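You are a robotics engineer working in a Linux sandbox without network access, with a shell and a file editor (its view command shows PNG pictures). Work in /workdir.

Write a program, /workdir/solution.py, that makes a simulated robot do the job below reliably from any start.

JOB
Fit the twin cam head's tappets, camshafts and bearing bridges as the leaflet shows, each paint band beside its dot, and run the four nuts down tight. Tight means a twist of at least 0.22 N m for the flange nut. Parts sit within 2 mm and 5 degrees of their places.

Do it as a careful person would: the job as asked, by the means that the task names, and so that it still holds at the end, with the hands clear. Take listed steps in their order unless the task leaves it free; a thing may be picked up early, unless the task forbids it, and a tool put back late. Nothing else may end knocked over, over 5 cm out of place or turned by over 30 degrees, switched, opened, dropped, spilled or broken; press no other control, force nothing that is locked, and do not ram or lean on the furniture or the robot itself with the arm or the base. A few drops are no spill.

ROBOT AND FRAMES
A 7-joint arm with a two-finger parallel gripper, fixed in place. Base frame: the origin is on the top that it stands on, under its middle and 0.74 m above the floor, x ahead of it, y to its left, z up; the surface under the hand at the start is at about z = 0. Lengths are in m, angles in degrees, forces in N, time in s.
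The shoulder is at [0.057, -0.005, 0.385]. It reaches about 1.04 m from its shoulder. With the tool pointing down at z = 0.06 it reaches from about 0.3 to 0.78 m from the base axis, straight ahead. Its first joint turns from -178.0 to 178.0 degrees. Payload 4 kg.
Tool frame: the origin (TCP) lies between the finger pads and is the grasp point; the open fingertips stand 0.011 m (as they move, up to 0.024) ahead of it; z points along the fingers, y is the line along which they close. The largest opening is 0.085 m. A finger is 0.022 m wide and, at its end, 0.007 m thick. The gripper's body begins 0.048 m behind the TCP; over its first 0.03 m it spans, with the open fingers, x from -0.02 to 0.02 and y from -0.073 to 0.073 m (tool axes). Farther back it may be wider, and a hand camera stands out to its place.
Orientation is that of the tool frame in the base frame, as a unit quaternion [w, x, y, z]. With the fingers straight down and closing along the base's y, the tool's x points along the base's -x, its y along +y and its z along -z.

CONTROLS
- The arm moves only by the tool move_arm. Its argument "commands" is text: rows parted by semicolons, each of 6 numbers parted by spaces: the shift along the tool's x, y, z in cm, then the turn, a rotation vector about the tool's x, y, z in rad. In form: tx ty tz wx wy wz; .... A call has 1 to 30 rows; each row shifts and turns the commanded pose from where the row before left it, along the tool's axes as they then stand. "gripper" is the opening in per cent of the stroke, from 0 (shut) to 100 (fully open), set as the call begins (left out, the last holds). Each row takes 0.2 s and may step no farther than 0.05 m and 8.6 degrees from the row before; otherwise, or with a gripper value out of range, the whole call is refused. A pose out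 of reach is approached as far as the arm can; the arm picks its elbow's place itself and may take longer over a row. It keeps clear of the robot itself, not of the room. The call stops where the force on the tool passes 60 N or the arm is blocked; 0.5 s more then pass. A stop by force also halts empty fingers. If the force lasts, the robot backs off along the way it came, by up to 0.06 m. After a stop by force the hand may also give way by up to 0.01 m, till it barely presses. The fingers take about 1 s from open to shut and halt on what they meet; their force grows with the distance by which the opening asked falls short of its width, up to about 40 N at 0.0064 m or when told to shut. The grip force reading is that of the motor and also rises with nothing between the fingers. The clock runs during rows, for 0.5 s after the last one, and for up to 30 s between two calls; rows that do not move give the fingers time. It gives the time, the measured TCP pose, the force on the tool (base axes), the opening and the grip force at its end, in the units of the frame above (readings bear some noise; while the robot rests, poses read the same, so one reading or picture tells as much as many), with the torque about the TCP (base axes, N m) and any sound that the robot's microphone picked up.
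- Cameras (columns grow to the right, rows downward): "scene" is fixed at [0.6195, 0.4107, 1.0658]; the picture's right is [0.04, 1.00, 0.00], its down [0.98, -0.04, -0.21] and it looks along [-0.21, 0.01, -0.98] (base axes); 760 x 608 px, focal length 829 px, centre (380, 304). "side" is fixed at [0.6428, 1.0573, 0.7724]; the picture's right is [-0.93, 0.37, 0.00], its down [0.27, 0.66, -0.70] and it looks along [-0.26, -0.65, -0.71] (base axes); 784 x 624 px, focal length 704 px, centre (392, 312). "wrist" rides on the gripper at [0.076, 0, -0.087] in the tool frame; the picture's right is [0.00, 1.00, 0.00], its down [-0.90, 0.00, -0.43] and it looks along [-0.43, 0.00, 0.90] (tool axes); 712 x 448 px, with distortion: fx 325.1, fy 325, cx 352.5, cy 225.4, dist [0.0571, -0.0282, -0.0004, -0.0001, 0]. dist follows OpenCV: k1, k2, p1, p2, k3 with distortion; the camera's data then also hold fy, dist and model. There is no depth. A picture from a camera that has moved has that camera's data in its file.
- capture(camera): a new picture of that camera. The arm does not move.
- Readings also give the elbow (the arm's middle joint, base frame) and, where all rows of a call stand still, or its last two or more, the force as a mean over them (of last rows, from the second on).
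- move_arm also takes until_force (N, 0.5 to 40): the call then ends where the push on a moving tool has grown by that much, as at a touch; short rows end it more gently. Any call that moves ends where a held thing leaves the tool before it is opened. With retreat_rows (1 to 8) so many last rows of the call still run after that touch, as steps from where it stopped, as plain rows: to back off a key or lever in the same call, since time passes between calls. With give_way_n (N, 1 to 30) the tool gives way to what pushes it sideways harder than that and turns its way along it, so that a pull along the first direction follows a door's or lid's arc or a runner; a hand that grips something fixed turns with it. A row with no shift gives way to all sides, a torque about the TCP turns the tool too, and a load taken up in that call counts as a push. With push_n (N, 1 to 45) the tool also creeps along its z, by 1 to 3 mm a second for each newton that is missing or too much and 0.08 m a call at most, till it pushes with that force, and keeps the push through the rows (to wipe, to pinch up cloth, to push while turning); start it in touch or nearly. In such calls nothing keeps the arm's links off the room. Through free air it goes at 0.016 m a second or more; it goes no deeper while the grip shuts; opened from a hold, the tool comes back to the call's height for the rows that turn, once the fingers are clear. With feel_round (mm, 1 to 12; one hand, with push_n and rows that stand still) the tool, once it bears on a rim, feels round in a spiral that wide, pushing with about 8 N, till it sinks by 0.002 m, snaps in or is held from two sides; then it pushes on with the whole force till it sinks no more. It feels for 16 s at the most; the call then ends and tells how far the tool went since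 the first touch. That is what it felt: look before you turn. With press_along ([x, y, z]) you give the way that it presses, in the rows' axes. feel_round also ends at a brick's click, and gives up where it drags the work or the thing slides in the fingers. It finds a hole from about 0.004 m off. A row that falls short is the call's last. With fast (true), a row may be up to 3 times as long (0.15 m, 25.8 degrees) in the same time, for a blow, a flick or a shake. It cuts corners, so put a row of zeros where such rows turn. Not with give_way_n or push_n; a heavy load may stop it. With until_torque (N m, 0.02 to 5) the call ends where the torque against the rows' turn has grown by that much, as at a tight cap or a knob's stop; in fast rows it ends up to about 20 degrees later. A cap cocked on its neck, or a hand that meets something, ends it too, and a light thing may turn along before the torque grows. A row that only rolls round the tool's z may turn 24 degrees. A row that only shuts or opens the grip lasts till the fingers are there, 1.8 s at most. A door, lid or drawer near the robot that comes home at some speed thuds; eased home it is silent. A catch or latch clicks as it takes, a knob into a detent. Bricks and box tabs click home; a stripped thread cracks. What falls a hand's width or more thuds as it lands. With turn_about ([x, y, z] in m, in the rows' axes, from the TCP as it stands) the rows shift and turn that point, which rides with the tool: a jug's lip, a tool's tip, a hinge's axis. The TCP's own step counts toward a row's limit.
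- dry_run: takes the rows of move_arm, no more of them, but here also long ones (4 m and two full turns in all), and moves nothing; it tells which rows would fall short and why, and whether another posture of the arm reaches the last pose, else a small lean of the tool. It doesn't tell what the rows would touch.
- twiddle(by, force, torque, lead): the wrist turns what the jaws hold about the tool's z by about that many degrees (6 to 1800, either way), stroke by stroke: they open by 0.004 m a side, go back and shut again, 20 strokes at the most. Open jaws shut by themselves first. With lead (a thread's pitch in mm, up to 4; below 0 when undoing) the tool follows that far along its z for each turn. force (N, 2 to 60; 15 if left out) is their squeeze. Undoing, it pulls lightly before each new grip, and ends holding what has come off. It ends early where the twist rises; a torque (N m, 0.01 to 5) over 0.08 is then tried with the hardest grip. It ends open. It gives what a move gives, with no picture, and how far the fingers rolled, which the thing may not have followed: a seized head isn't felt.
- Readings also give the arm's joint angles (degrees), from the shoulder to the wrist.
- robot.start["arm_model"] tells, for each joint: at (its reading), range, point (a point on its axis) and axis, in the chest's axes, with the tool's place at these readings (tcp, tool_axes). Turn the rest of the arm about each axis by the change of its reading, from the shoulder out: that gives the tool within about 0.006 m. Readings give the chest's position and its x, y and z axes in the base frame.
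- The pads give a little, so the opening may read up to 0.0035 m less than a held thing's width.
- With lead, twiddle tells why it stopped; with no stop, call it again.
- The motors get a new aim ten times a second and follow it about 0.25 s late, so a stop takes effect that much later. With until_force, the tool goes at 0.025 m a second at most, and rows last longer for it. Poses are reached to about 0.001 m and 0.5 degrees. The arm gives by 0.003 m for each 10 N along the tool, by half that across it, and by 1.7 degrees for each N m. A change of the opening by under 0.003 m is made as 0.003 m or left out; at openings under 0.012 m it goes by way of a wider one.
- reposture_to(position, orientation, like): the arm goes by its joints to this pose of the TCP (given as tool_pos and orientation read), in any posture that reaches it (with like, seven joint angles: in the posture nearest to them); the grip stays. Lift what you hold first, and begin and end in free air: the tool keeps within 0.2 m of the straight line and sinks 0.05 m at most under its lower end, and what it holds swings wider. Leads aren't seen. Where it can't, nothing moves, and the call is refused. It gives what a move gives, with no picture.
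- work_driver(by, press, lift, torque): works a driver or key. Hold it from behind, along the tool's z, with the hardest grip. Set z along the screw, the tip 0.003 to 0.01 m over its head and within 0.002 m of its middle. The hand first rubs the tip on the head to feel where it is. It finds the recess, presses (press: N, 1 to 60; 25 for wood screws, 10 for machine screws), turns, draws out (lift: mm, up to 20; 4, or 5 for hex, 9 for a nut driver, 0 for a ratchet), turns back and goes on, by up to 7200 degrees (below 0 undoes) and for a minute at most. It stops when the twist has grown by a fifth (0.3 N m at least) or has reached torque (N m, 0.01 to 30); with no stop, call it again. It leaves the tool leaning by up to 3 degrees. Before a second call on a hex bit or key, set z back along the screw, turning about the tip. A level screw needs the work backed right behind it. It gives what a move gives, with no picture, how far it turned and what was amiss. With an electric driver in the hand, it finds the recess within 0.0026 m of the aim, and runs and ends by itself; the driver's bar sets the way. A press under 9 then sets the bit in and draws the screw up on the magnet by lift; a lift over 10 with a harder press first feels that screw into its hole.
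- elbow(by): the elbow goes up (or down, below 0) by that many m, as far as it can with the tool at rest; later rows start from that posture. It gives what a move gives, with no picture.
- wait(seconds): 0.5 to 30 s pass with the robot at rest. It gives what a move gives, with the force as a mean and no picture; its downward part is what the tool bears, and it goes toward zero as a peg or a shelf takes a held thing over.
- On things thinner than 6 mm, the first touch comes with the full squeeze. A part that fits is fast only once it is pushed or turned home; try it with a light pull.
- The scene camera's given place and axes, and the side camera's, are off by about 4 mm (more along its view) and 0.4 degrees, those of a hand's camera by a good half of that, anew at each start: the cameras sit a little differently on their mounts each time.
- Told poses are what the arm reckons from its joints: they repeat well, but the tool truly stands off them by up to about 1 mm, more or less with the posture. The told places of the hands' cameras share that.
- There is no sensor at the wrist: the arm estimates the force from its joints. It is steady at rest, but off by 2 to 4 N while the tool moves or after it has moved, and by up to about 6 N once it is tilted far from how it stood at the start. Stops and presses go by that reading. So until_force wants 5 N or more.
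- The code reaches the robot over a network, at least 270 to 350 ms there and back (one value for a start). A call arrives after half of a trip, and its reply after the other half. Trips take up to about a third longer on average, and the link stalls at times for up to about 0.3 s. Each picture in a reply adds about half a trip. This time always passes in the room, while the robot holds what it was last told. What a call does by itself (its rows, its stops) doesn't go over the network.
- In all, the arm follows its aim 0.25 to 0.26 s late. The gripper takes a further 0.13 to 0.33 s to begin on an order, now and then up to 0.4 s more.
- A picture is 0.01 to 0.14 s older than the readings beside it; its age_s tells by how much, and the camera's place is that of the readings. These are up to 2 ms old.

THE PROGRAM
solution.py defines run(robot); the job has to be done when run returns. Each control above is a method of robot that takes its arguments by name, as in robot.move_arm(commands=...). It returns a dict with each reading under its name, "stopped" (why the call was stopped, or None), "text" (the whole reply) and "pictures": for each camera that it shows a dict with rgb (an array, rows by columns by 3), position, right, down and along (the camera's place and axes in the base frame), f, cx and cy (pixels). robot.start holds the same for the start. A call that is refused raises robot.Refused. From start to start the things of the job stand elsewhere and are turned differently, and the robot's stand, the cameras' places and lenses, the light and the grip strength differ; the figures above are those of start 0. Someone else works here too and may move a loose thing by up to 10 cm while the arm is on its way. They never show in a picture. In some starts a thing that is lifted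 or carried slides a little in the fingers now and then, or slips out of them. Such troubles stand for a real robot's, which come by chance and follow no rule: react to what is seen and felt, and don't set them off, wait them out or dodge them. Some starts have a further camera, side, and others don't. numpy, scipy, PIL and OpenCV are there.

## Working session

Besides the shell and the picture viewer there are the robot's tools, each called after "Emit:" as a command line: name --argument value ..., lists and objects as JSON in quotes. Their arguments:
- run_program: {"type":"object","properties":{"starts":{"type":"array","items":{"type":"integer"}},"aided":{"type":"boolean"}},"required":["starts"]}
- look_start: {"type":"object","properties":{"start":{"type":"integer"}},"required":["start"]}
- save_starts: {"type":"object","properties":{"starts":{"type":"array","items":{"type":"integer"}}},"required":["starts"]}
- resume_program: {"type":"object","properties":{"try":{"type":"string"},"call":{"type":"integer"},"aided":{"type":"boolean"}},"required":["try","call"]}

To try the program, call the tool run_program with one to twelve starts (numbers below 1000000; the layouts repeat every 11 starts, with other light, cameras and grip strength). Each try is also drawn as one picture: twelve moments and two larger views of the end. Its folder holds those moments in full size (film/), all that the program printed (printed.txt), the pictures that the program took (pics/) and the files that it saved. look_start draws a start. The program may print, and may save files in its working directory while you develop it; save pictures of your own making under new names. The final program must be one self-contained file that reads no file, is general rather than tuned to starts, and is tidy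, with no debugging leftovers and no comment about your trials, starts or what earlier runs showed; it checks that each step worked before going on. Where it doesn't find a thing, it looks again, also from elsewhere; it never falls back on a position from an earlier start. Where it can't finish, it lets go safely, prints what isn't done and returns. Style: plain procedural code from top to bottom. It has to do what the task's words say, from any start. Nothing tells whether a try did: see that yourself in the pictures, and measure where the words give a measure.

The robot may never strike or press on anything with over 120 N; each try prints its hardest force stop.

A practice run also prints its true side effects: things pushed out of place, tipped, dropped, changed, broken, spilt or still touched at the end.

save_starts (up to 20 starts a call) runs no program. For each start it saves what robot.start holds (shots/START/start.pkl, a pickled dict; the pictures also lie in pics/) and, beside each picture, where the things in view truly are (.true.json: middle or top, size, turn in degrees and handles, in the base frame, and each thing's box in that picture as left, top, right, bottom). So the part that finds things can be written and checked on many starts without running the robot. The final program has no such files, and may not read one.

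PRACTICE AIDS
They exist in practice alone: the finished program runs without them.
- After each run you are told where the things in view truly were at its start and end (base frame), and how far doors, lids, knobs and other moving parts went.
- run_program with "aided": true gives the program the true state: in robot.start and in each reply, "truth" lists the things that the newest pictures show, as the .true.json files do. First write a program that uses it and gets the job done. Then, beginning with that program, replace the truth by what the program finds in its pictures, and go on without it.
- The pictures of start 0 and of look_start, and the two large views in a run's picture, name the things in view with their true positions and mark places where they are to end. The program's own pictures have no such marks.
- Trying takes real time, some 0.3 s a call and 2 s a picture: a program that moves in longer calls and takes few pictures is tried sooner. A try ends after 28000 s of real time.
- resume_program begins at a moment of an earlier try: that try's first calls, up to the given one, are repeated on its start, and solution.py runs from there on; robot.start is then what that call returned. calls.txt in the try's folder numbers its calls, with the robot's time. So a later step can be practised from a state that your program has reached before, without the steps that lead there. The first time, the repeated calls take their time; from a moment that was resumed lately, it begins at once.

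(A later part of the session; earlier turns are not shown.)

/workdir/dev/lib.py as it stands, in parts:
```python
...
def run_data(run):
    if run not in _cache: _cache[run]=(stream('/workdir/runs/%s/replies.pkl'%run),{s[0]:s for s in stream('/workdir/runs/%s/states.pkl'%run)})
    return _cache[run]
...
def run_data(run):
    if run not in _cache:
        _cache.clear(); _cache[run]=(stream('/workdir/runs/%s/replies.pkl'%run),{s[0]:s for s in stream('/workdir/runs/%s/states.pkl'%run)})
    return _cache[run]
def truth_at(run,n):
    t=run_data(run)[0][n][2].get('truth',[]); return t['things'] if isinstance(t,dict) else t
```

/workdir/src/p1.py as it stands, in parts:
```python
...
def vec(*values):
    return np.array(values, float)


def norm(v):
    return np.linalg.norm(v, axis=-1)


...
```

```bash
cd /workdir && n=$(grep -n "> fit_part inlet camshaft" runs/022_start41/log.txt | head -1 | cut -d: -f1); sed -n "$n,\$p" runs/022_start41/log.txt | grep -v -E "dry would|pic wrist|parts_in" | cut -c1-230 | sed -E 's/^ +//' | head -90
```

```text
> fit_part inlet camshaft <[ 0. 28. 86.] y0.0>
#183 t312.2 1r <[605.6 322.  253.9] y-89.4 l[0.2 0.2]> e[-0.6 -0.2  0.4] F[ 0.7 -1.1 -0.2] T0.05 g28.1/0 j7 -111 gap=0.028 
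< plan_for  {grip=<[ 6.8 -5.  15.4] y179.5 l[ -2.9 -18. ]> take=<[ -3.1 248.7  32. ] y175.0> put=<[ 0. 28. 86.] y0.0>}
> pick {inlet camshaft <[ -3.1 248.7  32. ] y175.0> n182 s0.97 m0.57 d[-0.4 -1.2  0. ] [-0.  0.  1.]} {grip=<[ 6.8 -5.  15.4] y179.5 l[ -2.9 -18. ]> take=<[ -3.1 248.7  32. ] y175.0> put=<[ 0. 28. 86.] y0.0>}
#225 t334.6 17r <[ -9.7 254.6 170.3] y-5.3 l[ -3.  -17.9]> e[-0.2  0.4  0.3] F[1.5 0.7 1.5] T0.13 g28.1/0 j7 -101  
< fit pick {inlet camshaft <[ -5.7 248.4  32.4] y175.0> n128 s0.98 m0.59 d[2.6 0.5 0.4] [-0. -0. -0.]}
#227 t336.7 3r <[-11.8 254.4  95.5] y-5.5 l[ -2.8 -18. ]> e[0.2 0.3 0.1] F[-0.2  0.1  0.9] T0.20 g28.1/0 j7 -100  
< fit pick {inlet camshaft <[ -5.3 248.3  33.3] y175.0> n244 s0.94 m0.59 d[-0.4  0.1  1.3] [ 0.  -0.   0.1]}
#229 t343.1 12r <[-11.5 253.7  47.4] y-5.7 l[ -2.8 -18.2]> e[ 0.1 -0.1  0. ] F[0.7 0.3 1.8] T0.20 g28.1/0 j7 -42 until_force=7 
< lower_to  5.205e-06
#230 t344.6 1r <[-12.  252.2  48.3] y-5.7 l[ -2.9 -18.3]> e[-0.4 -1.6  0.9] F[ 1.1 -1.4  1.7] T0.03 g19.5/31 j7 -42 gap=0 
< pick  True
> insert {grip=<[ 6.8 -5.  15.4] y179.5 l[ -2.9 -18. ]> take=<[ -3.1 248.7  32. ] y175.0> put=<[ 0. 28. 86.] y0.0>}
#231 t346.4 18r <[-11.9 253.4 148.4] y-5.7 l[ -2.7 -18. ]> e[-234.3  -84.8  -21.6] F[-0.1  0.1 -0.3] T-0.03 g0.0/25 j7 -55  stopped in row 4: the held thing left the tool; the commanded pose is now the measured one
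< insert  False
> find_part inlet camshaft [-11.9 253.4   0. ]
> find_head
#232 t349.3 10r <[243.9 328.8 246.2] y-43.3 l[-0.  -0.3]> e[ 0.8 -0.1 -0.3] F[ 0.6  0.4 -0.8] T0.07 g0.0/25 j7 -53  
< head_in  <[243.8 324.7   0. ] y79.1>
< find_head  True
> survey [(array([0.6, 0.3, 0. ]), 0.33, ['inlet tappet', 'exhaust tappet', 'nut'], np.float64(1.0405312266804243)) (array([0.2, 0.3, 0. ]), 0.44, [], np.float64(0.5310677408765114)) (array([-0. ,  0.3,  0. ]), 0.33, ['inlet c
#234 t354.5 1r <[243.4 328.9 246.2] y-43.3 l[-0.1 -0. ]> e[-0.1 -0.1  0.1] F[ 0.6  0.4 -1.2] T0.07 g84.6/0 j7 -53 gap=0.0852 
#235 t358.9 18r <[606.  343.9 252.5] y91.2 l[ 0.1 -0.2]> e[-0.1  1.  -0.4] F[ 0.8 -0.4  0.2] T0.06 g84.6/0 j7 74  
#237 t363.2 11r <[242.7 363.2 358.8] y91.2 l[ 0.1 -0.2]> e[-0.5 -0.8 -0.3] F[ 0.8 -0.6  1.3] T0.01 g84.6/0 j7 36  
#239 t367.9 9r <[-20.1 332.1 253.4] y91.0 l[-0.  -0.2]> e[-0.3 -0.   0.5] F[-0.3 -1.4  0.8] T-0.11 g84.6/0 j7 -22  
#241 t374.2 21r <[-22.  313.4 252.8] y-105.8 l[-0.1 -0.2]> e[ 0.4  0.5 -0. ] F[ 1.2 -0.6  1.2] T0.08 g84.6/0 j7 111  
#244 t385.8 43r <[244.5 287.1 361.7] y-88.9 l[-0.3  0.2]> e[ 0.1 -0.3  2.5] F[ 1.6 -0.5 -0.1] T0.12 g84.6/0 j7 -147  
#246 t389.6 11r <[606.3 325.8 253.4] y-88.8 l[-0.2  0. ]> e[-0.2  2.6  0.6] F[ 0.1 -0.6  1. ] T-0.08 g84.6/0 j7 -118  
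< survey  [pic236 pic238 pic240 pic242]
> inspect inlet camshaft [ -3.7 249.7  32. ] None
#248 t391.8 1r <[606.5 325.6 254. ] y-88.7 l[-0.2  0.1]> e[-0.   0.9  0.4] F[ 0.2 -0.6  0.9] T-0.10 g84.6/0 j7 -118 gap=0.0852 
#249 t395.9 16r <[ 42.8 228.6 171.4] y-30.7 l[ 2.8 -2.7]> e[-0.3 -0.6  1.4] F[1.7 0.  1.1] T-0.05 g84.6/0 j7 -143  
#250 t397.6 1r <[ 42.6 228.2 162. ] y-30.7 l[ 2.7 -2.8]> e[-0.5 -1.   1.4] F[-0.4 -0.7  0.5] T-0.05 g84.6/0 j7 -150 until_force=12 
#252 t401.9 13r <[ 25.4 299.  170.3] y59.3 l[-0.1  0.1]> e[0.1 0.4 0.3] F[1.  0.2 0.5] T-0.17 g84.6/0 j7 -83  
#253 t403.2 1r <[ 25.5 298.7 158.1] y59.2 l[-0.2  0.1]> e[0.2 0.1 0. ] F[-0.2  0.6  0.4] T0.06 g84.6/0 j7 -85 until_force=12 
#255 t407.3 13r <[-52.7 278.9 170.5] y149.5 l[ 0.2 -0.3]> e[-0.2  0.2  0.5] F[ 0.7 -0.4  0.2] T0.05 g84.6/0 j7 -26  
#256 t408.7 1r <[-52.7 278.8 158.1] y149.3 l[ 0.2 -0.2]> e[-0.2  0.1 -0.1] F[ 1.5 -1.3  1.6] T0.07 g84.6/0 j7 -29 until_force=12 
#258 t410.7 13r <[-51.  271.9 170.2] y158.8 l[0.3 0.1]> e[-16.1  62.6   0.2] F[ 1.2 -0.7  1.5] T0.01 g84.6/0 j7 -19  out of reach, approached as far as the arm can: row 3 (row 3: the arm would meet the robot's body; short by
< lying_at  {score=0.79 edges=0.5312 hue=0.6472 pose=<[ -6.7 247.6  32.3] y175.8 tilt3 to-4>}
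< right_way_round  <[ -6.7 247.6  32.3] y175.8 tilt48 to-92>
< at_rest  <[ -6.7 247.6  32.3] y175.8 tilt48 to-92>
< inspect  True
INSPECT inlet camshaft #258 got [ -6.7 247.6  32.3] tilt48 truth [-14. 250.  32.] y174 tilt37
< find_part  None
#259 t416.6 1r <[-51.  271.9 170.1] y158.7 l[0.4 0.2]> e[ 0.   0.  -0.1] F[ 1.2 -0.7  1.7] T0.01 g28.5/0 j7 -19 gap=0.028 
> set_aside {kind=inlet camshaft pose=<[ -6.7 247.6  32.3] y175.8 tilt48 to-92> stray=True}
< plan_aside  {price=25.04 pose=<[ -6.7 247.6  32.3] y175.8 tilt48 to-92> grip=<[  8.  -12.9   4.7] y0.0 tilt110 to90> tool=<[-13.6 253.3  45.4] y176.3 l[ 3. 22.]> width=0.02 rank=0.8333 miss=0 stance=<[ 0.   0.  26.5] y0.0 ti
#270 t434.1 1r <[-51.  271.9 170.1] y158.7 l[0.4 0.2]> e[ 0.   0.  -0.1] F[ 1.3 -0.6  1.7] T0.01 g28.5/0 j7 -19 gap=0.027 
#271 t435.8 4r <[-13.4 252.7 170.1] y176.4 l[ 3.2 22. ]> e[ 0.3 -0.6  0.1] F[0.6 0.8 0. ] T0.12 g28.5/0 j7 21  
#272 elbow [290.9 293.9 578.9] -> [ 69.9 235.  734.1] tool moved [-0.5  0.3 -0.2] j7 78 st position: [-0.0, -0.0001, 0.3847] chest axes: [[1.0, 0.0, 0.0], [0.0, 1.0, 0.0], [0.0, 0.0, 1.0]]
#273 t445.5 27r <[-13.7 254.1  64.3] y176.0 l[ 2.9 21.7]> e[-0.   0.8 -1.2] F[-0.1  0.2  0.6] T-0.05 g28.5/0 j7 76 until_force=14 
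< lower_to  -0.001156
#274 t447.3 5r <[-13.7 253.5  45.5] y176.0 l[ 2.9 21.7]> e[-0.   0.2  0. ] F[ 1.3 -0.2  0.4] T0.02 g28.5/0 j7 76 until_force=7 
< lower_to  4.375e-05
#275 t448.8 1r <[-13.3 253.6  45.5] y175.6 l[ 2.8 21.9]> e[0.4 0.3 0. ] F[0.1 1.1 0.6] T-0.43 g19.9/31 j7 78 gap=0 
> set_down <[-10.6 254.9  45. ] y174.3 l[-0.1 19.9]>
#276 t450.8 6r <[-10.7 254.6 169.8] y174.3 l[-0.1 19.8]> e[-0.1 -0.3 -0.2] F[ 0.4 -0.1 -4.9] T0.05 g19.5/31 j7 72  
#277 t457.1 27r <[-10.2 253.7  63.7] y174.3 l[ 0.  19.9]> e[ 0.4 -1.2 -1.3] F[ 0.9 -0.3 -4.5] T0.10 g19.5/31 j7 72 until_force=14 
< lower_to  -0.001338
#278 t459.5 6r <[-10.9 254.2  46.9] y174.6 l[ 0.4 20.1]> e[-0.3 -0.7  5.9] F[-0.6 -0.6 -4.2] T0.12 g19.5/31 j7 72 until_force=6 stopped in row 6: the force on the tool changed by as much as was asked; the commanded pose now 
< lower_to  0.005862
#279 t461.1 1r <[-11.  254.2  47.1] y173.9 l[-0.3 20.1]> e[-0.4 -0.5  0.2] F[1.  0.2 0.3] T-0.03 g24.2/0 j7 71 gap=0.0244 
#280 t462.3 2r <[-10.5 253.9  87.6] y173.9 l[-0.2 19.9]> e[ 0.1 -0.8  0.7] F[0.4 1.4 1.3] T0.01 g24.2/0 j7 71  
< set_down  True
< set_aside  <[ -3.4 249.2  32. ] y175.0 tilt50 to-95>
> inspect inlet camshaft [ -3.4 249.2  32. ] <[ -3.4 249.2  32. ] y175.0 tilt50 to-95>
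#281 t464.3 1r <[-10.4 256.2  86.8] y173.9 l[-0.4 19.8]> e[ 0.2  1.5 -0.1] F[ 1.4  4.5 -0.3] T-0.01 g85.0/0 j7 71 gap=0.0852 
#282 t467.4 13r <[-20.2 236.4 169.5] y-160.6 l[ 1.  13.6]> e[14.5 27.5 -0.5] F[-0.9  0.1  1.8] T0.03 g84.6/0 j7 74  out of reach, approached as far as the arm can: row 9 (row 9: the arm would meet the robot's body; short by 0.
< inspect  False
INSPECT inlet camshaft #282 got False truth [-14. 250.  32.] y174 tilt37
> find_part inlet camshaft [ -3.4 249.2   0. ]
> find_head
#283 t470.1 9r <[247.2 322.5 247.2] y151.9 l[0.1 0. ]> e[ 0.7 -0.7  0.6] F[0.1 0.9 0.7] T-0.02 g84.6/0 j7 87  stops so far: 1
< head_in  <[244.4 325.2   0. ] y79.4>
< find_head  True
> survey [(array([0.6, 0.3, 0. ]), 0.33, ['inlet tappet', 'exhaust tappet', 'nut'], np.float64(1.0405312266804243)) (array([0.2, 0.3, 0. ]), 0.44, [], np.float64(0.5310677408765114)) (array([-0. ,  0.3,  0. ]), 0.33, ['inlet c
#285 t472.9 1r <[246.7 322.7 247.3] y152.0 tilt180 to0> e[ 0.  -0.1  0. ] F[0.2 0.9 0.9] T-0.03 g84.6/0 j7 87 gap=0.0852 stops so far: 1
#286 t476.1 11r <[606.5 341.6 251.7] y91.0 l[-0.3  0.2]> e[ 0.3 -1.3 -1.2] F[0.8 0.3 0.4] T-0.08 g84.6/0 j7 62  stops so far: 1
#288 t479.9 11r <[242.6 363.8 359.1] y91.1 l[ 0.1 -0.2]> e[-0.5 -0.2 -0. ] F[ 0.4 -0.4  0.5] T-0.13 g84.6/0 j7 29  stops so far: 1
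#290 t483.9 9r <[-20.3 333.1 252.5] y91.0 l[ 0.2 -0.2]> e[-0.5  1.  -0.3] F[ 0.9 -0.2  0.1] T0.01 g84.6/0 j7 -24  stops so far: 1
#292 t490.2 21r <[-22.5 313.3 253. ] y-105.9 l[-0.1 -0.3]> e[-0.1  0.5  0.2] F[-0.1  0.5  0.9] T0.08 g84.6/0 j7 108  stops so far: 1
#295 t501.7 43r <[244.8 287.8 360. ] y-89.0 tilt180 to-0> e[0.3 0.4 0.9] F[ 0.2 -0.7 -0.1] T-0.15 g84.6/0 j7 -147  stops so far: 1
#297 t505.7 11r <[606.  324.8 252.9] y-89.0 l[-0.  -0.2]> e[-0.5  1.6  0.1] F[0.2 0.4 2.3] T0.01 g84.6/0 j7 -119  stops so far: 1
< survey  [pic287 pic289 pic291 pic293]
> inspect inlet camshaft [ -1.3 249.5  32. ] None
#299 t507.9 1r <[605.6 324.9 253.1] y-89.0 l[-0.  -0.2]> e[-0.6  0.5  0.1] F[0.4 0.7 2.1] T0.00 g84.6/0 j7 -119 gap=0.0852 stops so far: 1
#300 t512.0 16r <[ 44.9 228.1 170.8] y-31.1 l[ 3.1 -2.6]> e[-0.4 -0.5  0.8] F[ 0.6 -0.3  0.5] T-0.08 g84.6/0 j7 -141  stops so far: 1
#301 t513.8 1r <[ 44.6 227.4 161.2] y-31.1 l[ 2.9 -2.8]> e[-0.7 -1.2  0.6] F[ 0.8 -1.   1.6] T0.07 g84.6/0 j7 -149 until_force=12 stops so far: 1
#303 t517.8 13r <[ 28.4 299.1 170. ] y59.0 tilt180 to0> e[ 0.2  0.9 -0. ] F[ 1.2 -1.8  0.5] T-0.09 g84.6/0 j7 -83  stops so far: 1
#304 t519.2 1r <[ 28.5 298.5 157.7] y58.9 l[-0.1  0.1]> e[ 0.3  0.3 -0.4] F[ 1.9 -1.9 -0.3] T0.01 g84.6/0 j7 -86 until_force=12 stops so far: 1
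```

```bash
cd /workdir && cat > w/t70.py <<'E'
exec(open('/workdir/dev/lib.py').read())
import sys
for run in sys.argv[1:]:
    R,S=run_data(run); last=None; out=[]; tilts={}
    for n,(name,kw,r) in enumerate(R):
        if name=='capture':
            T=truth_at(run,n)
            for t in T:
                if 'camshaft' in t['name']: tilts[t['name'][:2]]=t.get('tilt')
                if t['name']=='twin cam head':
                    c=vec(*t['centre'][:2],t['yaw'])
                    if last is not None and (norm(c[:2]-last[:2])>0.0025 or abs(c[2]-last[2])>1.5): out.append('#%d(%d left) %s'%(n,len(S[n][1]['todo']),((c-last)*[1000,1000,1]).round())); last=c
                    if last is None: last=c
    print(run,tilts,' '.join(out))
E
python3 w/t70.py $(cd runs; ls -d 022*); grep -n "run_down" runs/022_start28/log.txt
```

```text
022_start10 {'in': 1, 'ex': 1} #399(3 left) [2. 2. 1.] #482(2 left) [ 1.  3. -1.] #588(1 left) [ 2.  3. -1.]
022_start13 {'in': 22, 'ex': 1} #401(3 left) [2. 2. 0.] #466(2 left) [ 1.  3. -1.] #490(2 left) [ 2.  2. -1.]
022_start27 {'in': 1, 'ex': 1} #616(2 left) [3. 2. 0.] #682(1 left) [ 2.  2. -1.]
022_start28 {'in': 1, 'ex': 1} #360(4 left) [2. 2. 0.] #424(3 left) [3. 1. 0.] #436(3 left) [3. 2. 1.] #474(3 left) [2. 2. 1.] #486(3 left) [3. 2. 1.] #536(2 left) [ 2.  2. -1.] #548(2 left) [ 3.  3. -1.] #570(2 left) [ 3.  2. -2.] #592(2 left) [ 3.  3. -1.] #617(1 left) [ 3.  3. -2.] #654(1 left) [2. 2. 0.] #682(1 left) [ 3.  2. -1.]
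022_start30 {'in': 37, 'ex': 1} #599(1 left) [ 3. -2.  0.]
022_start31 {'in': 1, 'ex': 2} 
022_start37 {'in': 1, 'ex': 1} 
022_start39 {'in': 1, 'ex': 4} #464(3 left) [3. 2. 0.] #532(2 left) [2. 2. 1.] #590(1 left) [ 2.  2. -1.] #620(1 left) [ 2.  2. -1.]
022_start40 {'in': 14, 'ex': 1} 
022_start41 {'in': 80, 'ex': 2} 
589:  > run_down <[-102.5  -47.3  120. ] y90.0>
684:  < run_down  True
716:  > run_down <[-102.5   47.3  120. ] y-90.0>
829:  < run_down  True
871:  > run_down <[102.5 -47.3 120. ] y180.0>
994:  < run_down  True
1036:  > run_down <[102.5  47.3 120. ] y-90.0>
1113:  < run_down  True
```

```bash
cd /workdir && wc -l src/*.py && cat src/p1.py
```

```text
  450 src/p1.py
  684 src/p2.py
  786 src/p3.py
 1920 total
"""Fit the twin cam head's tappets, camshafts, bearing bridges and nuts.

Lengths are in metres and angles in radians. A pose is a pair (position, 3 x 3 axes).
"""
from collections import namedtuple
from itertools import islice, product
from types import SimpleNamespace

import cv2
import numpy as np
from scipy.ndimage import gaussian_filter1d, minimum_filter
from scipy.spatial.transform import Rotation

DEG = np.pi / 180
UP = np.array([0.0, 0.0, 1.0])
EYE = np.eye(3)
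ORIGIN = np.zeros(3), EYE

# The arm and the hand.
SHOULDER = np.array([0.06, 0.0, 0.385])
WRIST_TO_TCP = 0.3095
WRIST_REACH = (0.255, 0.722)
CAMERA = np.array([0.0756, 0.0, -0.0859])
STROKE = 0.0852
ROLL = 170 * DEG
RELEASE = 0.0045
TRAVEL = 0.17
TALLEST = 0.13

# The head, in its own frame: the blue dot lies towards +y and the sprockets go towards +x.
FACE = 0.062
BORES = (-0.075, -0.0342, 0.0342, 0.075)
CAM_LINE = 0.028
SADDLE = 0.086
PEDESTAL = 0.1025
STUD_LINE = 0.0473
STUD_TOP = 0.115
TAPPET_TOP = 0.070
BRIDGE_TOP = 0.104
NUT_HEIGHT = 0.008
NUT_TOP = BRIDGE_TOP + NUT_HEIGHT
LEAD_IN = 0.003
PITCH = 0.00125
TIGHT = 0.22

# The parts. The origin is the middle of the top face, or of a camshaft's paint band, and x runs
# along a part, so that the jaws close along y. rest: the origin's height on a tray; bite: how far
# the fingertips reach below the origin; play: what the jaws open beyond the width; entry: how far
# the part slides in to its place; short: how much of that it does by its own weight, since the
# fingers are in the way; slack: how much sooner yet it may be let go.
Part = namedtuple('Part', 'shape tray width height rest bite play entry short slack')
PARTS = {
    'inlet tappet': Part('tappet', 'blue', 0.028, 0.024, 0.029, 0.017, 0.009, 0.016, 0.010, 0.002),
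    'exhaust tappet': Part('tappet', 'blue', 0.024, 0.024, 0.029, 0.017, 0.009, 0.016, 0.010, 0.002),
    'inlet camshaft': Part('camshaft', 'green', 0.020, 0.0, 0.032, 0.020, 0.008, 0.014, 0.0, 0.0025),
    'exhaust camshaft': Part('camshaft', 'green', 0.020, 0.0, 0.032, 0.020, 0.008, 0.014, 0.0, 0.0025),
    'bridge': Part('bridge', 'green', 0.016, 0.018, 0.023, 0.015, 0.006, 0.029, 0.007, 0.003),
    'nut': Part('nut', 'blue', 0.013, NUT_HEIGHT, 0.019, 0.0052, 0.008, 0.003, 0.0, 0.0018),
}
FLANGE = 0.0174
TRAY_FLOOR = 0.005
TRAY_RIM = 0.013
CELL = 0.005

# Where on a pad a part may be held: how far along the tool's x from its middle, and from its tip.
PAD_SPOTS = [(along / 1000, depth / 1000) for along in (0, -2.5, 2.5, -5, 5) for depth in (2.2, 3.5, 6, 10, 15)]

arm = SimpleNamespace()
world = SimpleNamespace()


# ---------------------------------------------------------------- geometry

def vec(*values):
    return np.array(values, float)


def norm(v):
    return np.linalg.norm(v, axis=-1)


def unit(v):
    return v / np.maximum(norm(v), 1e-12)[..., None]


def wrap(angle, period=2 * np.pi):
    return (angle + period / 2) % period - period / 2


def turned(rotation_vector):
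    return Rotation.from_rotvec(rotation_vector).as_matrix()


def turn_of(axes):
    return Rotation.from_matrix(axes).as_rotvec()


def spin(yaw):
    return turned(UP * yaw)


def heading(direction):
    return np.arctan2(direction[1], direction[0])


def tilt_of(axes):
    return np.arccos(np.clip(axes[2, 2], -1, 1))


def around(centre, radius, count=16):
    angles = np.arange(count) * 2 * np.pi / count
    return centre + radius * np.c_[np.cos(angles), np.sin(angles), 0 * angles]


def grid_of(halves, steps):
    ranges = [np.arange(-int(half / step), int(half / step) + 1) * step for half, step in zip(halves, steps)]
    return np.stack(np.meshgrid(*ranges), -1).reshape(-1, 3)


def compose(a, b):
    return a[0] + a[1] @ b[0], a[1] @ b[1]


def inverse(pose):
    return -pose[1].T @ pose[0], pose[1].T


def raised(pose, by):
    return pose[0] + UP * by, pose[1]


def spun(pose, yaw):
    return pose[0], pose[1] @ spin(yaw)


def at_height(pose, z):
    return raised(pose, z - pose[0][2])


def attitude(yaw, lean=(0.0, 0.0)):
    """Tool axes with the camera's side towards yaw and the fingers down, swung that way and to its left by lean."""
    return spin(yaw) @ turned([lean[1], -lean[0], 0.0]) @ np.diag([1.0, -1.0, -1.0])


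def yaw_and_lean(axes):
    lean = unit(axes[:2, 2]) * tilt_of(-axes)
    yaw = heading(turned([-lean[1], lean[0], 0.0]) @ axes[:, 0])
    return yaw, lean @ spin(yaw)[:2, :2]


def wrist_of(pose):
    return pose[0] - WRIST_TO_TCP * pose[1][:, 2] - SHOULDER


def in_reach(pose):
    return WRIST_REACH[0] < norm(wrist_of(pose)) < WRIST_REACH[1]


def drawn_in(pose):
    """The pose shifted towards the base as far as it takes to bring it within reach."""
    wrist = wrist_of(pose)
    excess = norm(wrist[:2]) - np.sqrt((WRIST_REACH[1] + 0.008) ** 2 - wrist[2] ** 2)
    return pose[0] - max(excess, 0) * unit(wrist * [1, 1, 0]), pose[1]


def alike(pose, other, distance, angle):
    return norm(pose[0] - other[0]) < distance and np.trace(pose[1].T @ other[1]) > 1 + 2 * np.cos(angle)


def roll_of(pose):
    """The tool's yaw counted from the arm's own plane."""
    return wrap(yaw_and_lean(pose[1])[0] - heading(wrist_of(pose)))


def tip_length(gap):
    """How far the fingertips stand ahead of the TCP at this opening."""
    return np.sqrt(0.0571 ** 2 - (gap / 2 - 0.0049) ** 2) - 0.0331


def box(pose, x, y, z):
    """A box with these ranges in the frame of pose, as its own pose and its half sizes."""
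    low, high = np.array([x, y, z], float).T
    return compose(pose, ((low + high) / 2, EYE)), np.abs(high - low) / 2


def corners_of(boxes):
    signs = np.stack(np.meshgrid(*[[-1, 1]] * 3), -1).reshape(-1, 3)
    return np.vstack([centre + (signs * half) @ axes.T for (centre, axes), half in boxes])


def finger_boxes(tool, gap):
    tip, inner = tip_length(gap), gap / 2
    boxes = []
    for side in (-1, 1):
        for half, y, z in ((0.011, (inner, inner + 0.007), (tip - 0.038, tip)),
                           (0.009, (inner + 0.006, inner + 0.0135), (tip - 0.04, tip - 0.006)),
                           (0.014, (inner + 0.002, inner + 0.018), (tip - 0.05, tip - 0.036)),
                           (0.018, (inner + 0.004, inner + 0.033), (tip - 0.062, tip - 0.043)),
                           (0.019, (inner / 2, inner / 2 + 0.052), (-0.06, tip - 0.06))):
            boxes.append(box(tool, (-half, half), side * vec(*y), z))
    return boxes


def gripper_boxes(tool, gap):
    return finger_boxes(tool, gap) + [box(tool, (-0.02, 0.02), (-0.072, 0.072), (-0.1, -0.05))]


def hand_boxes(tool, gap):
    return gripper_boxes(tool, gap) + [
        box(tool, (-0.056, 0.1), (-0.02, 0.02), (-0.17, -0.082)),
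        box(tool, (-0.038, 0.038), (-0.038, 0.038), (-0.3, -0.096))]


def part_boxes(kind, pose):
    shape, half = PARTS[kind].shape, PARTS[kind].width / 2
    if shape == 'tappet':
        return [box(spun(pose, yaw * DEG), (-0.87 * half, 0.87 * half), (-0.5 * half, 0.5 * half), (-0.024, 0))
                for yaw in (0, 60, 120)]
    if shape == 'nut':
        return [box(pose, (-0.008, 0.008), (-0.008, 0.008), (-NUT_HEIGHT, 0))]
    if shape == 'bridge':
        return [box(pose, (-0.056, 0.056), (-half, half), (-0.018, 0))]
    lobes = [box(pose, (x - 0.006, x + 0.006), np.sign(x) * vec(-0.015, 0.022), (-0.015, 0.015)) for x in BORES]
    return lobes + [box(pose, (-0.112, 0.121), (-half, half), (-half, half)),
                    box(pose, (0.121, 0.128), (-0.023, 0.023), (-0.012, 0.012)),
                    box(pose, (0.121, 0.128), (-0.012, 0.012), (-0.0235, 0.0235))]


def hull_of(kind, pose):
    """A part's outermost points."""
    part = PARTS[kind]
    if part.shape == 'tappet':
        rings = [(0, part.width / 2, 24), (-part.height, part.width / 2, 24)]
    elif part.shape == 'nut':
        rings = [(0, 0.007, 24), (-0.0068, FLANGE / 2, 24), (-part.height, FLANGE / 2, 24)]
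    else:
        return corners_of(part_boxes(kind, pose))
    return pose[0] + np.vstack([around(z * UP, radius, count) for z, radius, count in rings]) @ pose[1].T


def lowest_of(kind, pose):
    return hull_of(kind, pose)[:, 2].min()


def middle_of(kind, pose):
    return pose[0] - PARTS[kind].height / 2 * pose[1][:, 2]


def deck_boxes(head):
    """What stands on the head's face: pedestals, studs and the parts fitted so far."""
    boxes = []
    for x in (-PEDESTAL, PEDESTAL):
        boxes.append(box(head, (x - 0.008, x + 0.008), (-0.056, 0.056), (FACE, SADDLE)))
        boxes += [box(head, (x - 0.004, x + 0.004), (y - 0.004, y + 0.004), (SADDLE, STUD_TOP))
                  for y in (-STUD_LINE, STUD_LINE)]
    for kind, place in world.fitted:
        boxes += part_boxes(kind, compose(head, place))
    return boxes


def held_boxes(tool):
    return part_boxes(world.kind, compose(tool, world.held)) if world.held else []


def head_boxes():
    return deck_boxes(world.head) + [box(world.head, (-0.12, 0.12), (-0.065, 0.065), (0, FACE))]


def level_at(point):
    """The height of what a small thing at this point lies on: the head, a tray or the table."""
    for (centre, axes), half in head_boxes()[-1:] + world.pans:
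        if (np.abs((point - centre) @ axes)[:2] < half[:2] - 0.003).all():
            return centre[2] + half[2]
    return 0.0


def surface_points(boxes):
    points = [np.zeros((0, 3))]
    for (centre, axes), half in boxes:
        grid = np.stack(np.meshgrid(*[np.linspace(-1, 1, 2 + int(h / 0.003)) for h in half]), -1).reshape(-1, 3)
        points.append(centre + (grid[np.abs(grid).max(1) == 1] * half) @ axes.T)
    return np.vstack(points)


def clearance(tool, gap, points):
    """The least distance between the hand and the points."""
    local = (points - tool[0]) @ tool[1]
    local = local[(np.abs(local - vec(0.02, 0, -0.13)) < vec(0.11, 0.12, 0.18)).all(1)]
    if not len(local):
        return 0.02
    return min(norm(np.maximum(np.abs(local - centre) - half, 0)).min() for (centre, _), half in hand_boxes(ORIGIN, gap))


# ---------------------------------------------------------------- moving

def take_reading(reply):
    w, x, y, z = reply['orientation']
    arm.pose = vec(*reply['tool_pos']) - arm.bias, Rotation.from_quat([x, y, z, w]).as_matrix()
    arm.gap = reply['finger_gap']
    arm.force = vec(*reply['wrist_force'])
    arm.twist = reply['torque'][2]
    arm.last_joint = reply['joint angles'][6] * DEG
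    arm.elbow = vec(*reply['elbow'])
    arm.stopped = reply['stopped']
    return reply


def reset_aim():
    """Rows start from the commanded pose, which is not told: begin estimating it anew."""
    arm.aim = arm.pose
    arm.doubt = np.diag([0.0015] * 3 + [0.3 * DEG] * 3) ** 2


def refine_aim():
    """One Kalman step of the commanded pose from the pose at which the tool stands in free air."""
    miss = np.r_[arm.pose[0] - arm.aim[0], turn_of(arm.pose[1] @ arm.aim[1].T)]
    if norm(miss[:3]) > 0.006 or norm(miss[3:]) > 2 * DEG:
        reset_aim()
        return
    noise = np.diag([0.0003] * 3 + [0.15 * DEG] * 3) ** 2
    gain = arm.doubt @ np.linalg.inv(arm.doubt + noise)
    step = gain @ miss
    arm.aim = arm.aim[0] + step[:3], turned(step[3:]) @ arm.aim[1]
    arm.doubt = arm.doubt - gain @ arm.doubt + np.diag([0.00018] * 3 + [0.02 * DEG] * 3) ** 2


def wrist_roll():
    """The roll of the commanded pose; the last joint tells which way round the wrist is wound."""
    return arm.last_joint + wrap(roll_of(arm.aim) - arm.last_joint)


def path_through(goals, step, turn):
    """Poses from the commanded pose through the goals; the wrist turns the way its joint allows."""
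    here, roll, poses = arm.aim, wrist_roll(), []
    for goal in goals:
        (yaw, lean), (_, new_lean) = yaw_and_lean(here[1]), yaw_and_lean(goal[1])
        new_roll = roll + wrap(roll_of(goal) - roll)
        if abs(new_roll) > 185 * DEG and abs(new_roll) > abs(roll) + 5 * DEG:
            new_roll = wrap(new_roll)
        sweep = new_roll - roll + wrap(heading(wrist_of(goal)) - heading(wrist_of(here)))
        count = int(max(norm(goal[0] - here[0]) / step, np.hypot(sweep, norm(new_lean - lean)) / turn)) + 1
        shares = list(np.arange(1, count + 1) / count)
        if 0.012 < norm(goal[0] - here[0]) / count < 0.05:
            shares.insert(-1, 1 - 0.2 / count)
        poses += [drawn_in((here[0] + s * (goal[0] - here[0]), attitude(yaw + s * sweep, lean + s * (new_lean - lean))))
                  for s in shares]
        here, roll = goal, new_roll
    return poses


def rows_of(poses):
    rows = []
    for a, b in zip([arm.aim] + poses, poses):
        shift, axes = compose(inverse(a), b)
        rows.append(' '.join('%.6f' % v for v in np.r_[100 * shift, turn_of(axes)]))
    return '; '.join(rows)


def feasible(*goals):
    rows = rows_of(path_through(goals, 0.5, 70 * DEG))
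    return 'would fall short' not in arm.robot.dry_run(commands=rows)['text']


def follow(poses, gap=None, **options):
    """Run the rows through these poses. Returns why the arm stopped early, or None."""
    if gap is not None:
        options['gripper'] = float(np.clip(100 * gap / STROKE, 0, 100))
    for first in range(0, len(poses), 30):
        start, batch = arm.aim, poses[first:first + 30]
        reply = take_reading(arm.robot.move_arm(commands=rows_of(batch), **options))
        options.pop('gripper', None)
        arm.aim = batch[-1]
        way = arm.aim[0] - start[0]
        drift = np.eye(6)
        drift[:3, 3:] = np.cross(way, EYE)
        arm.doubt = drift @ arm.doubt @ drift.T
        if 'until_force' in options and reply['stopped'] and 'as was asked' in reply['stopped']:
            line = unit(way)
            arm.aim = start[0] + line * ((arm.pose[0] - start[0]) @ line), arm.aim[1]
            arm.doubt[:3, :3] += np.outer(line, line) * 0.0015 ** 2 + EYE * 0.0003 ** 2
            return reply['stopped']
        if reply['stopped'] or 'out of reach' in reply['text']:
            reset_aim()
            return reply['stopped'] or 'out of reach'
        if 'push_n' in options or norm(arm.pose[0] - arm.aim[0]) > 0.012:
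            reset_aim()
    return None


def move(*goals, step=0.04, **options):
    return follow(path_through(goals, step, 8 * DEG), **options)


def lower_to(goal, force=7):
    """Go to the goal slowly, up to the first touch. Returns the height that is left."""
    move(goal, step=0.004, until_force=force)
    return arm.pose[0][2] - goal[0][2]


def hover_over(goal):
    """Sink to a little above the goal, unless something is in the way, and see how far the aim has drifted."""
    if lower_to(raised(goal, 0.02), 14) < 0.005:
        refine_aim()


def feel_in(goal):
    """Rub what is held round on the rim that it bears on, till it sinks in. Returns the height that is left."""
    follow([arm.aim] * 2, push_n=10, feel_round=3, press_along=list(-arm.aim[1][2]))
    return arm.pose[0][2] - goal[0][2]


def set_jaws(gap):
    follow([arm.aim], gap=gap)


def roll_by(angle, lift, **options):
    """Shift up or down by lift, then turn about the tool's own axis, anticlockwise as seen from above."""
    start, count = raised(arm.aim, lift), int(abs(angle) / (15 * DEG)) + 1
    return follow([spun(start, -angle * k / count) for k in range(count + 1)], **options)


def safe_height(axes):
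    """The height from which the hand, turned this way, and what it holds are clear of everything on the table."""
    hanging = -lowest_of(world.kind, compose((0 * UP, axes), world.held)) if world.held else 0.0
    return max(TRAVEL, TALLEST + hanging) + 0.04 * (tilt_of(-axes) > 32 * DEG)


def aloft(pose):
    return at_height(pose, max(pose[0][2], safe_height(pose[1])))


def lift_elbow():
    """Bring the elbow back up if it has swung far out to one side."""
    line = unit(wrist_of(arm.pose))
    side = unit(np.cross(UP, line))
    elbow = arm.elbow - SHOULDER
    if np.arctan2(abs(elbow @ side), elbow @ np.cross(line, side)) > 55 * DEG:
        take_reading(arm.robot.elbow(by=0.3))
        reset_aim()


def travel(goal):
    """Straight up and across above everything, to the goal. Tells whether the hand got there."""
    height = max(safe_height(arm.aim[1]), safe_height(goal[1]))
    rise = [at_height(arm.aim, height)] if arm.aim[0][2] < height - 0.005 else []
    if move(*rise, goal) or norm(arm.pose[0] - goal[0]) > 0.01:
        return False
    if not world.held:
        lift_elbow()
    return True
```

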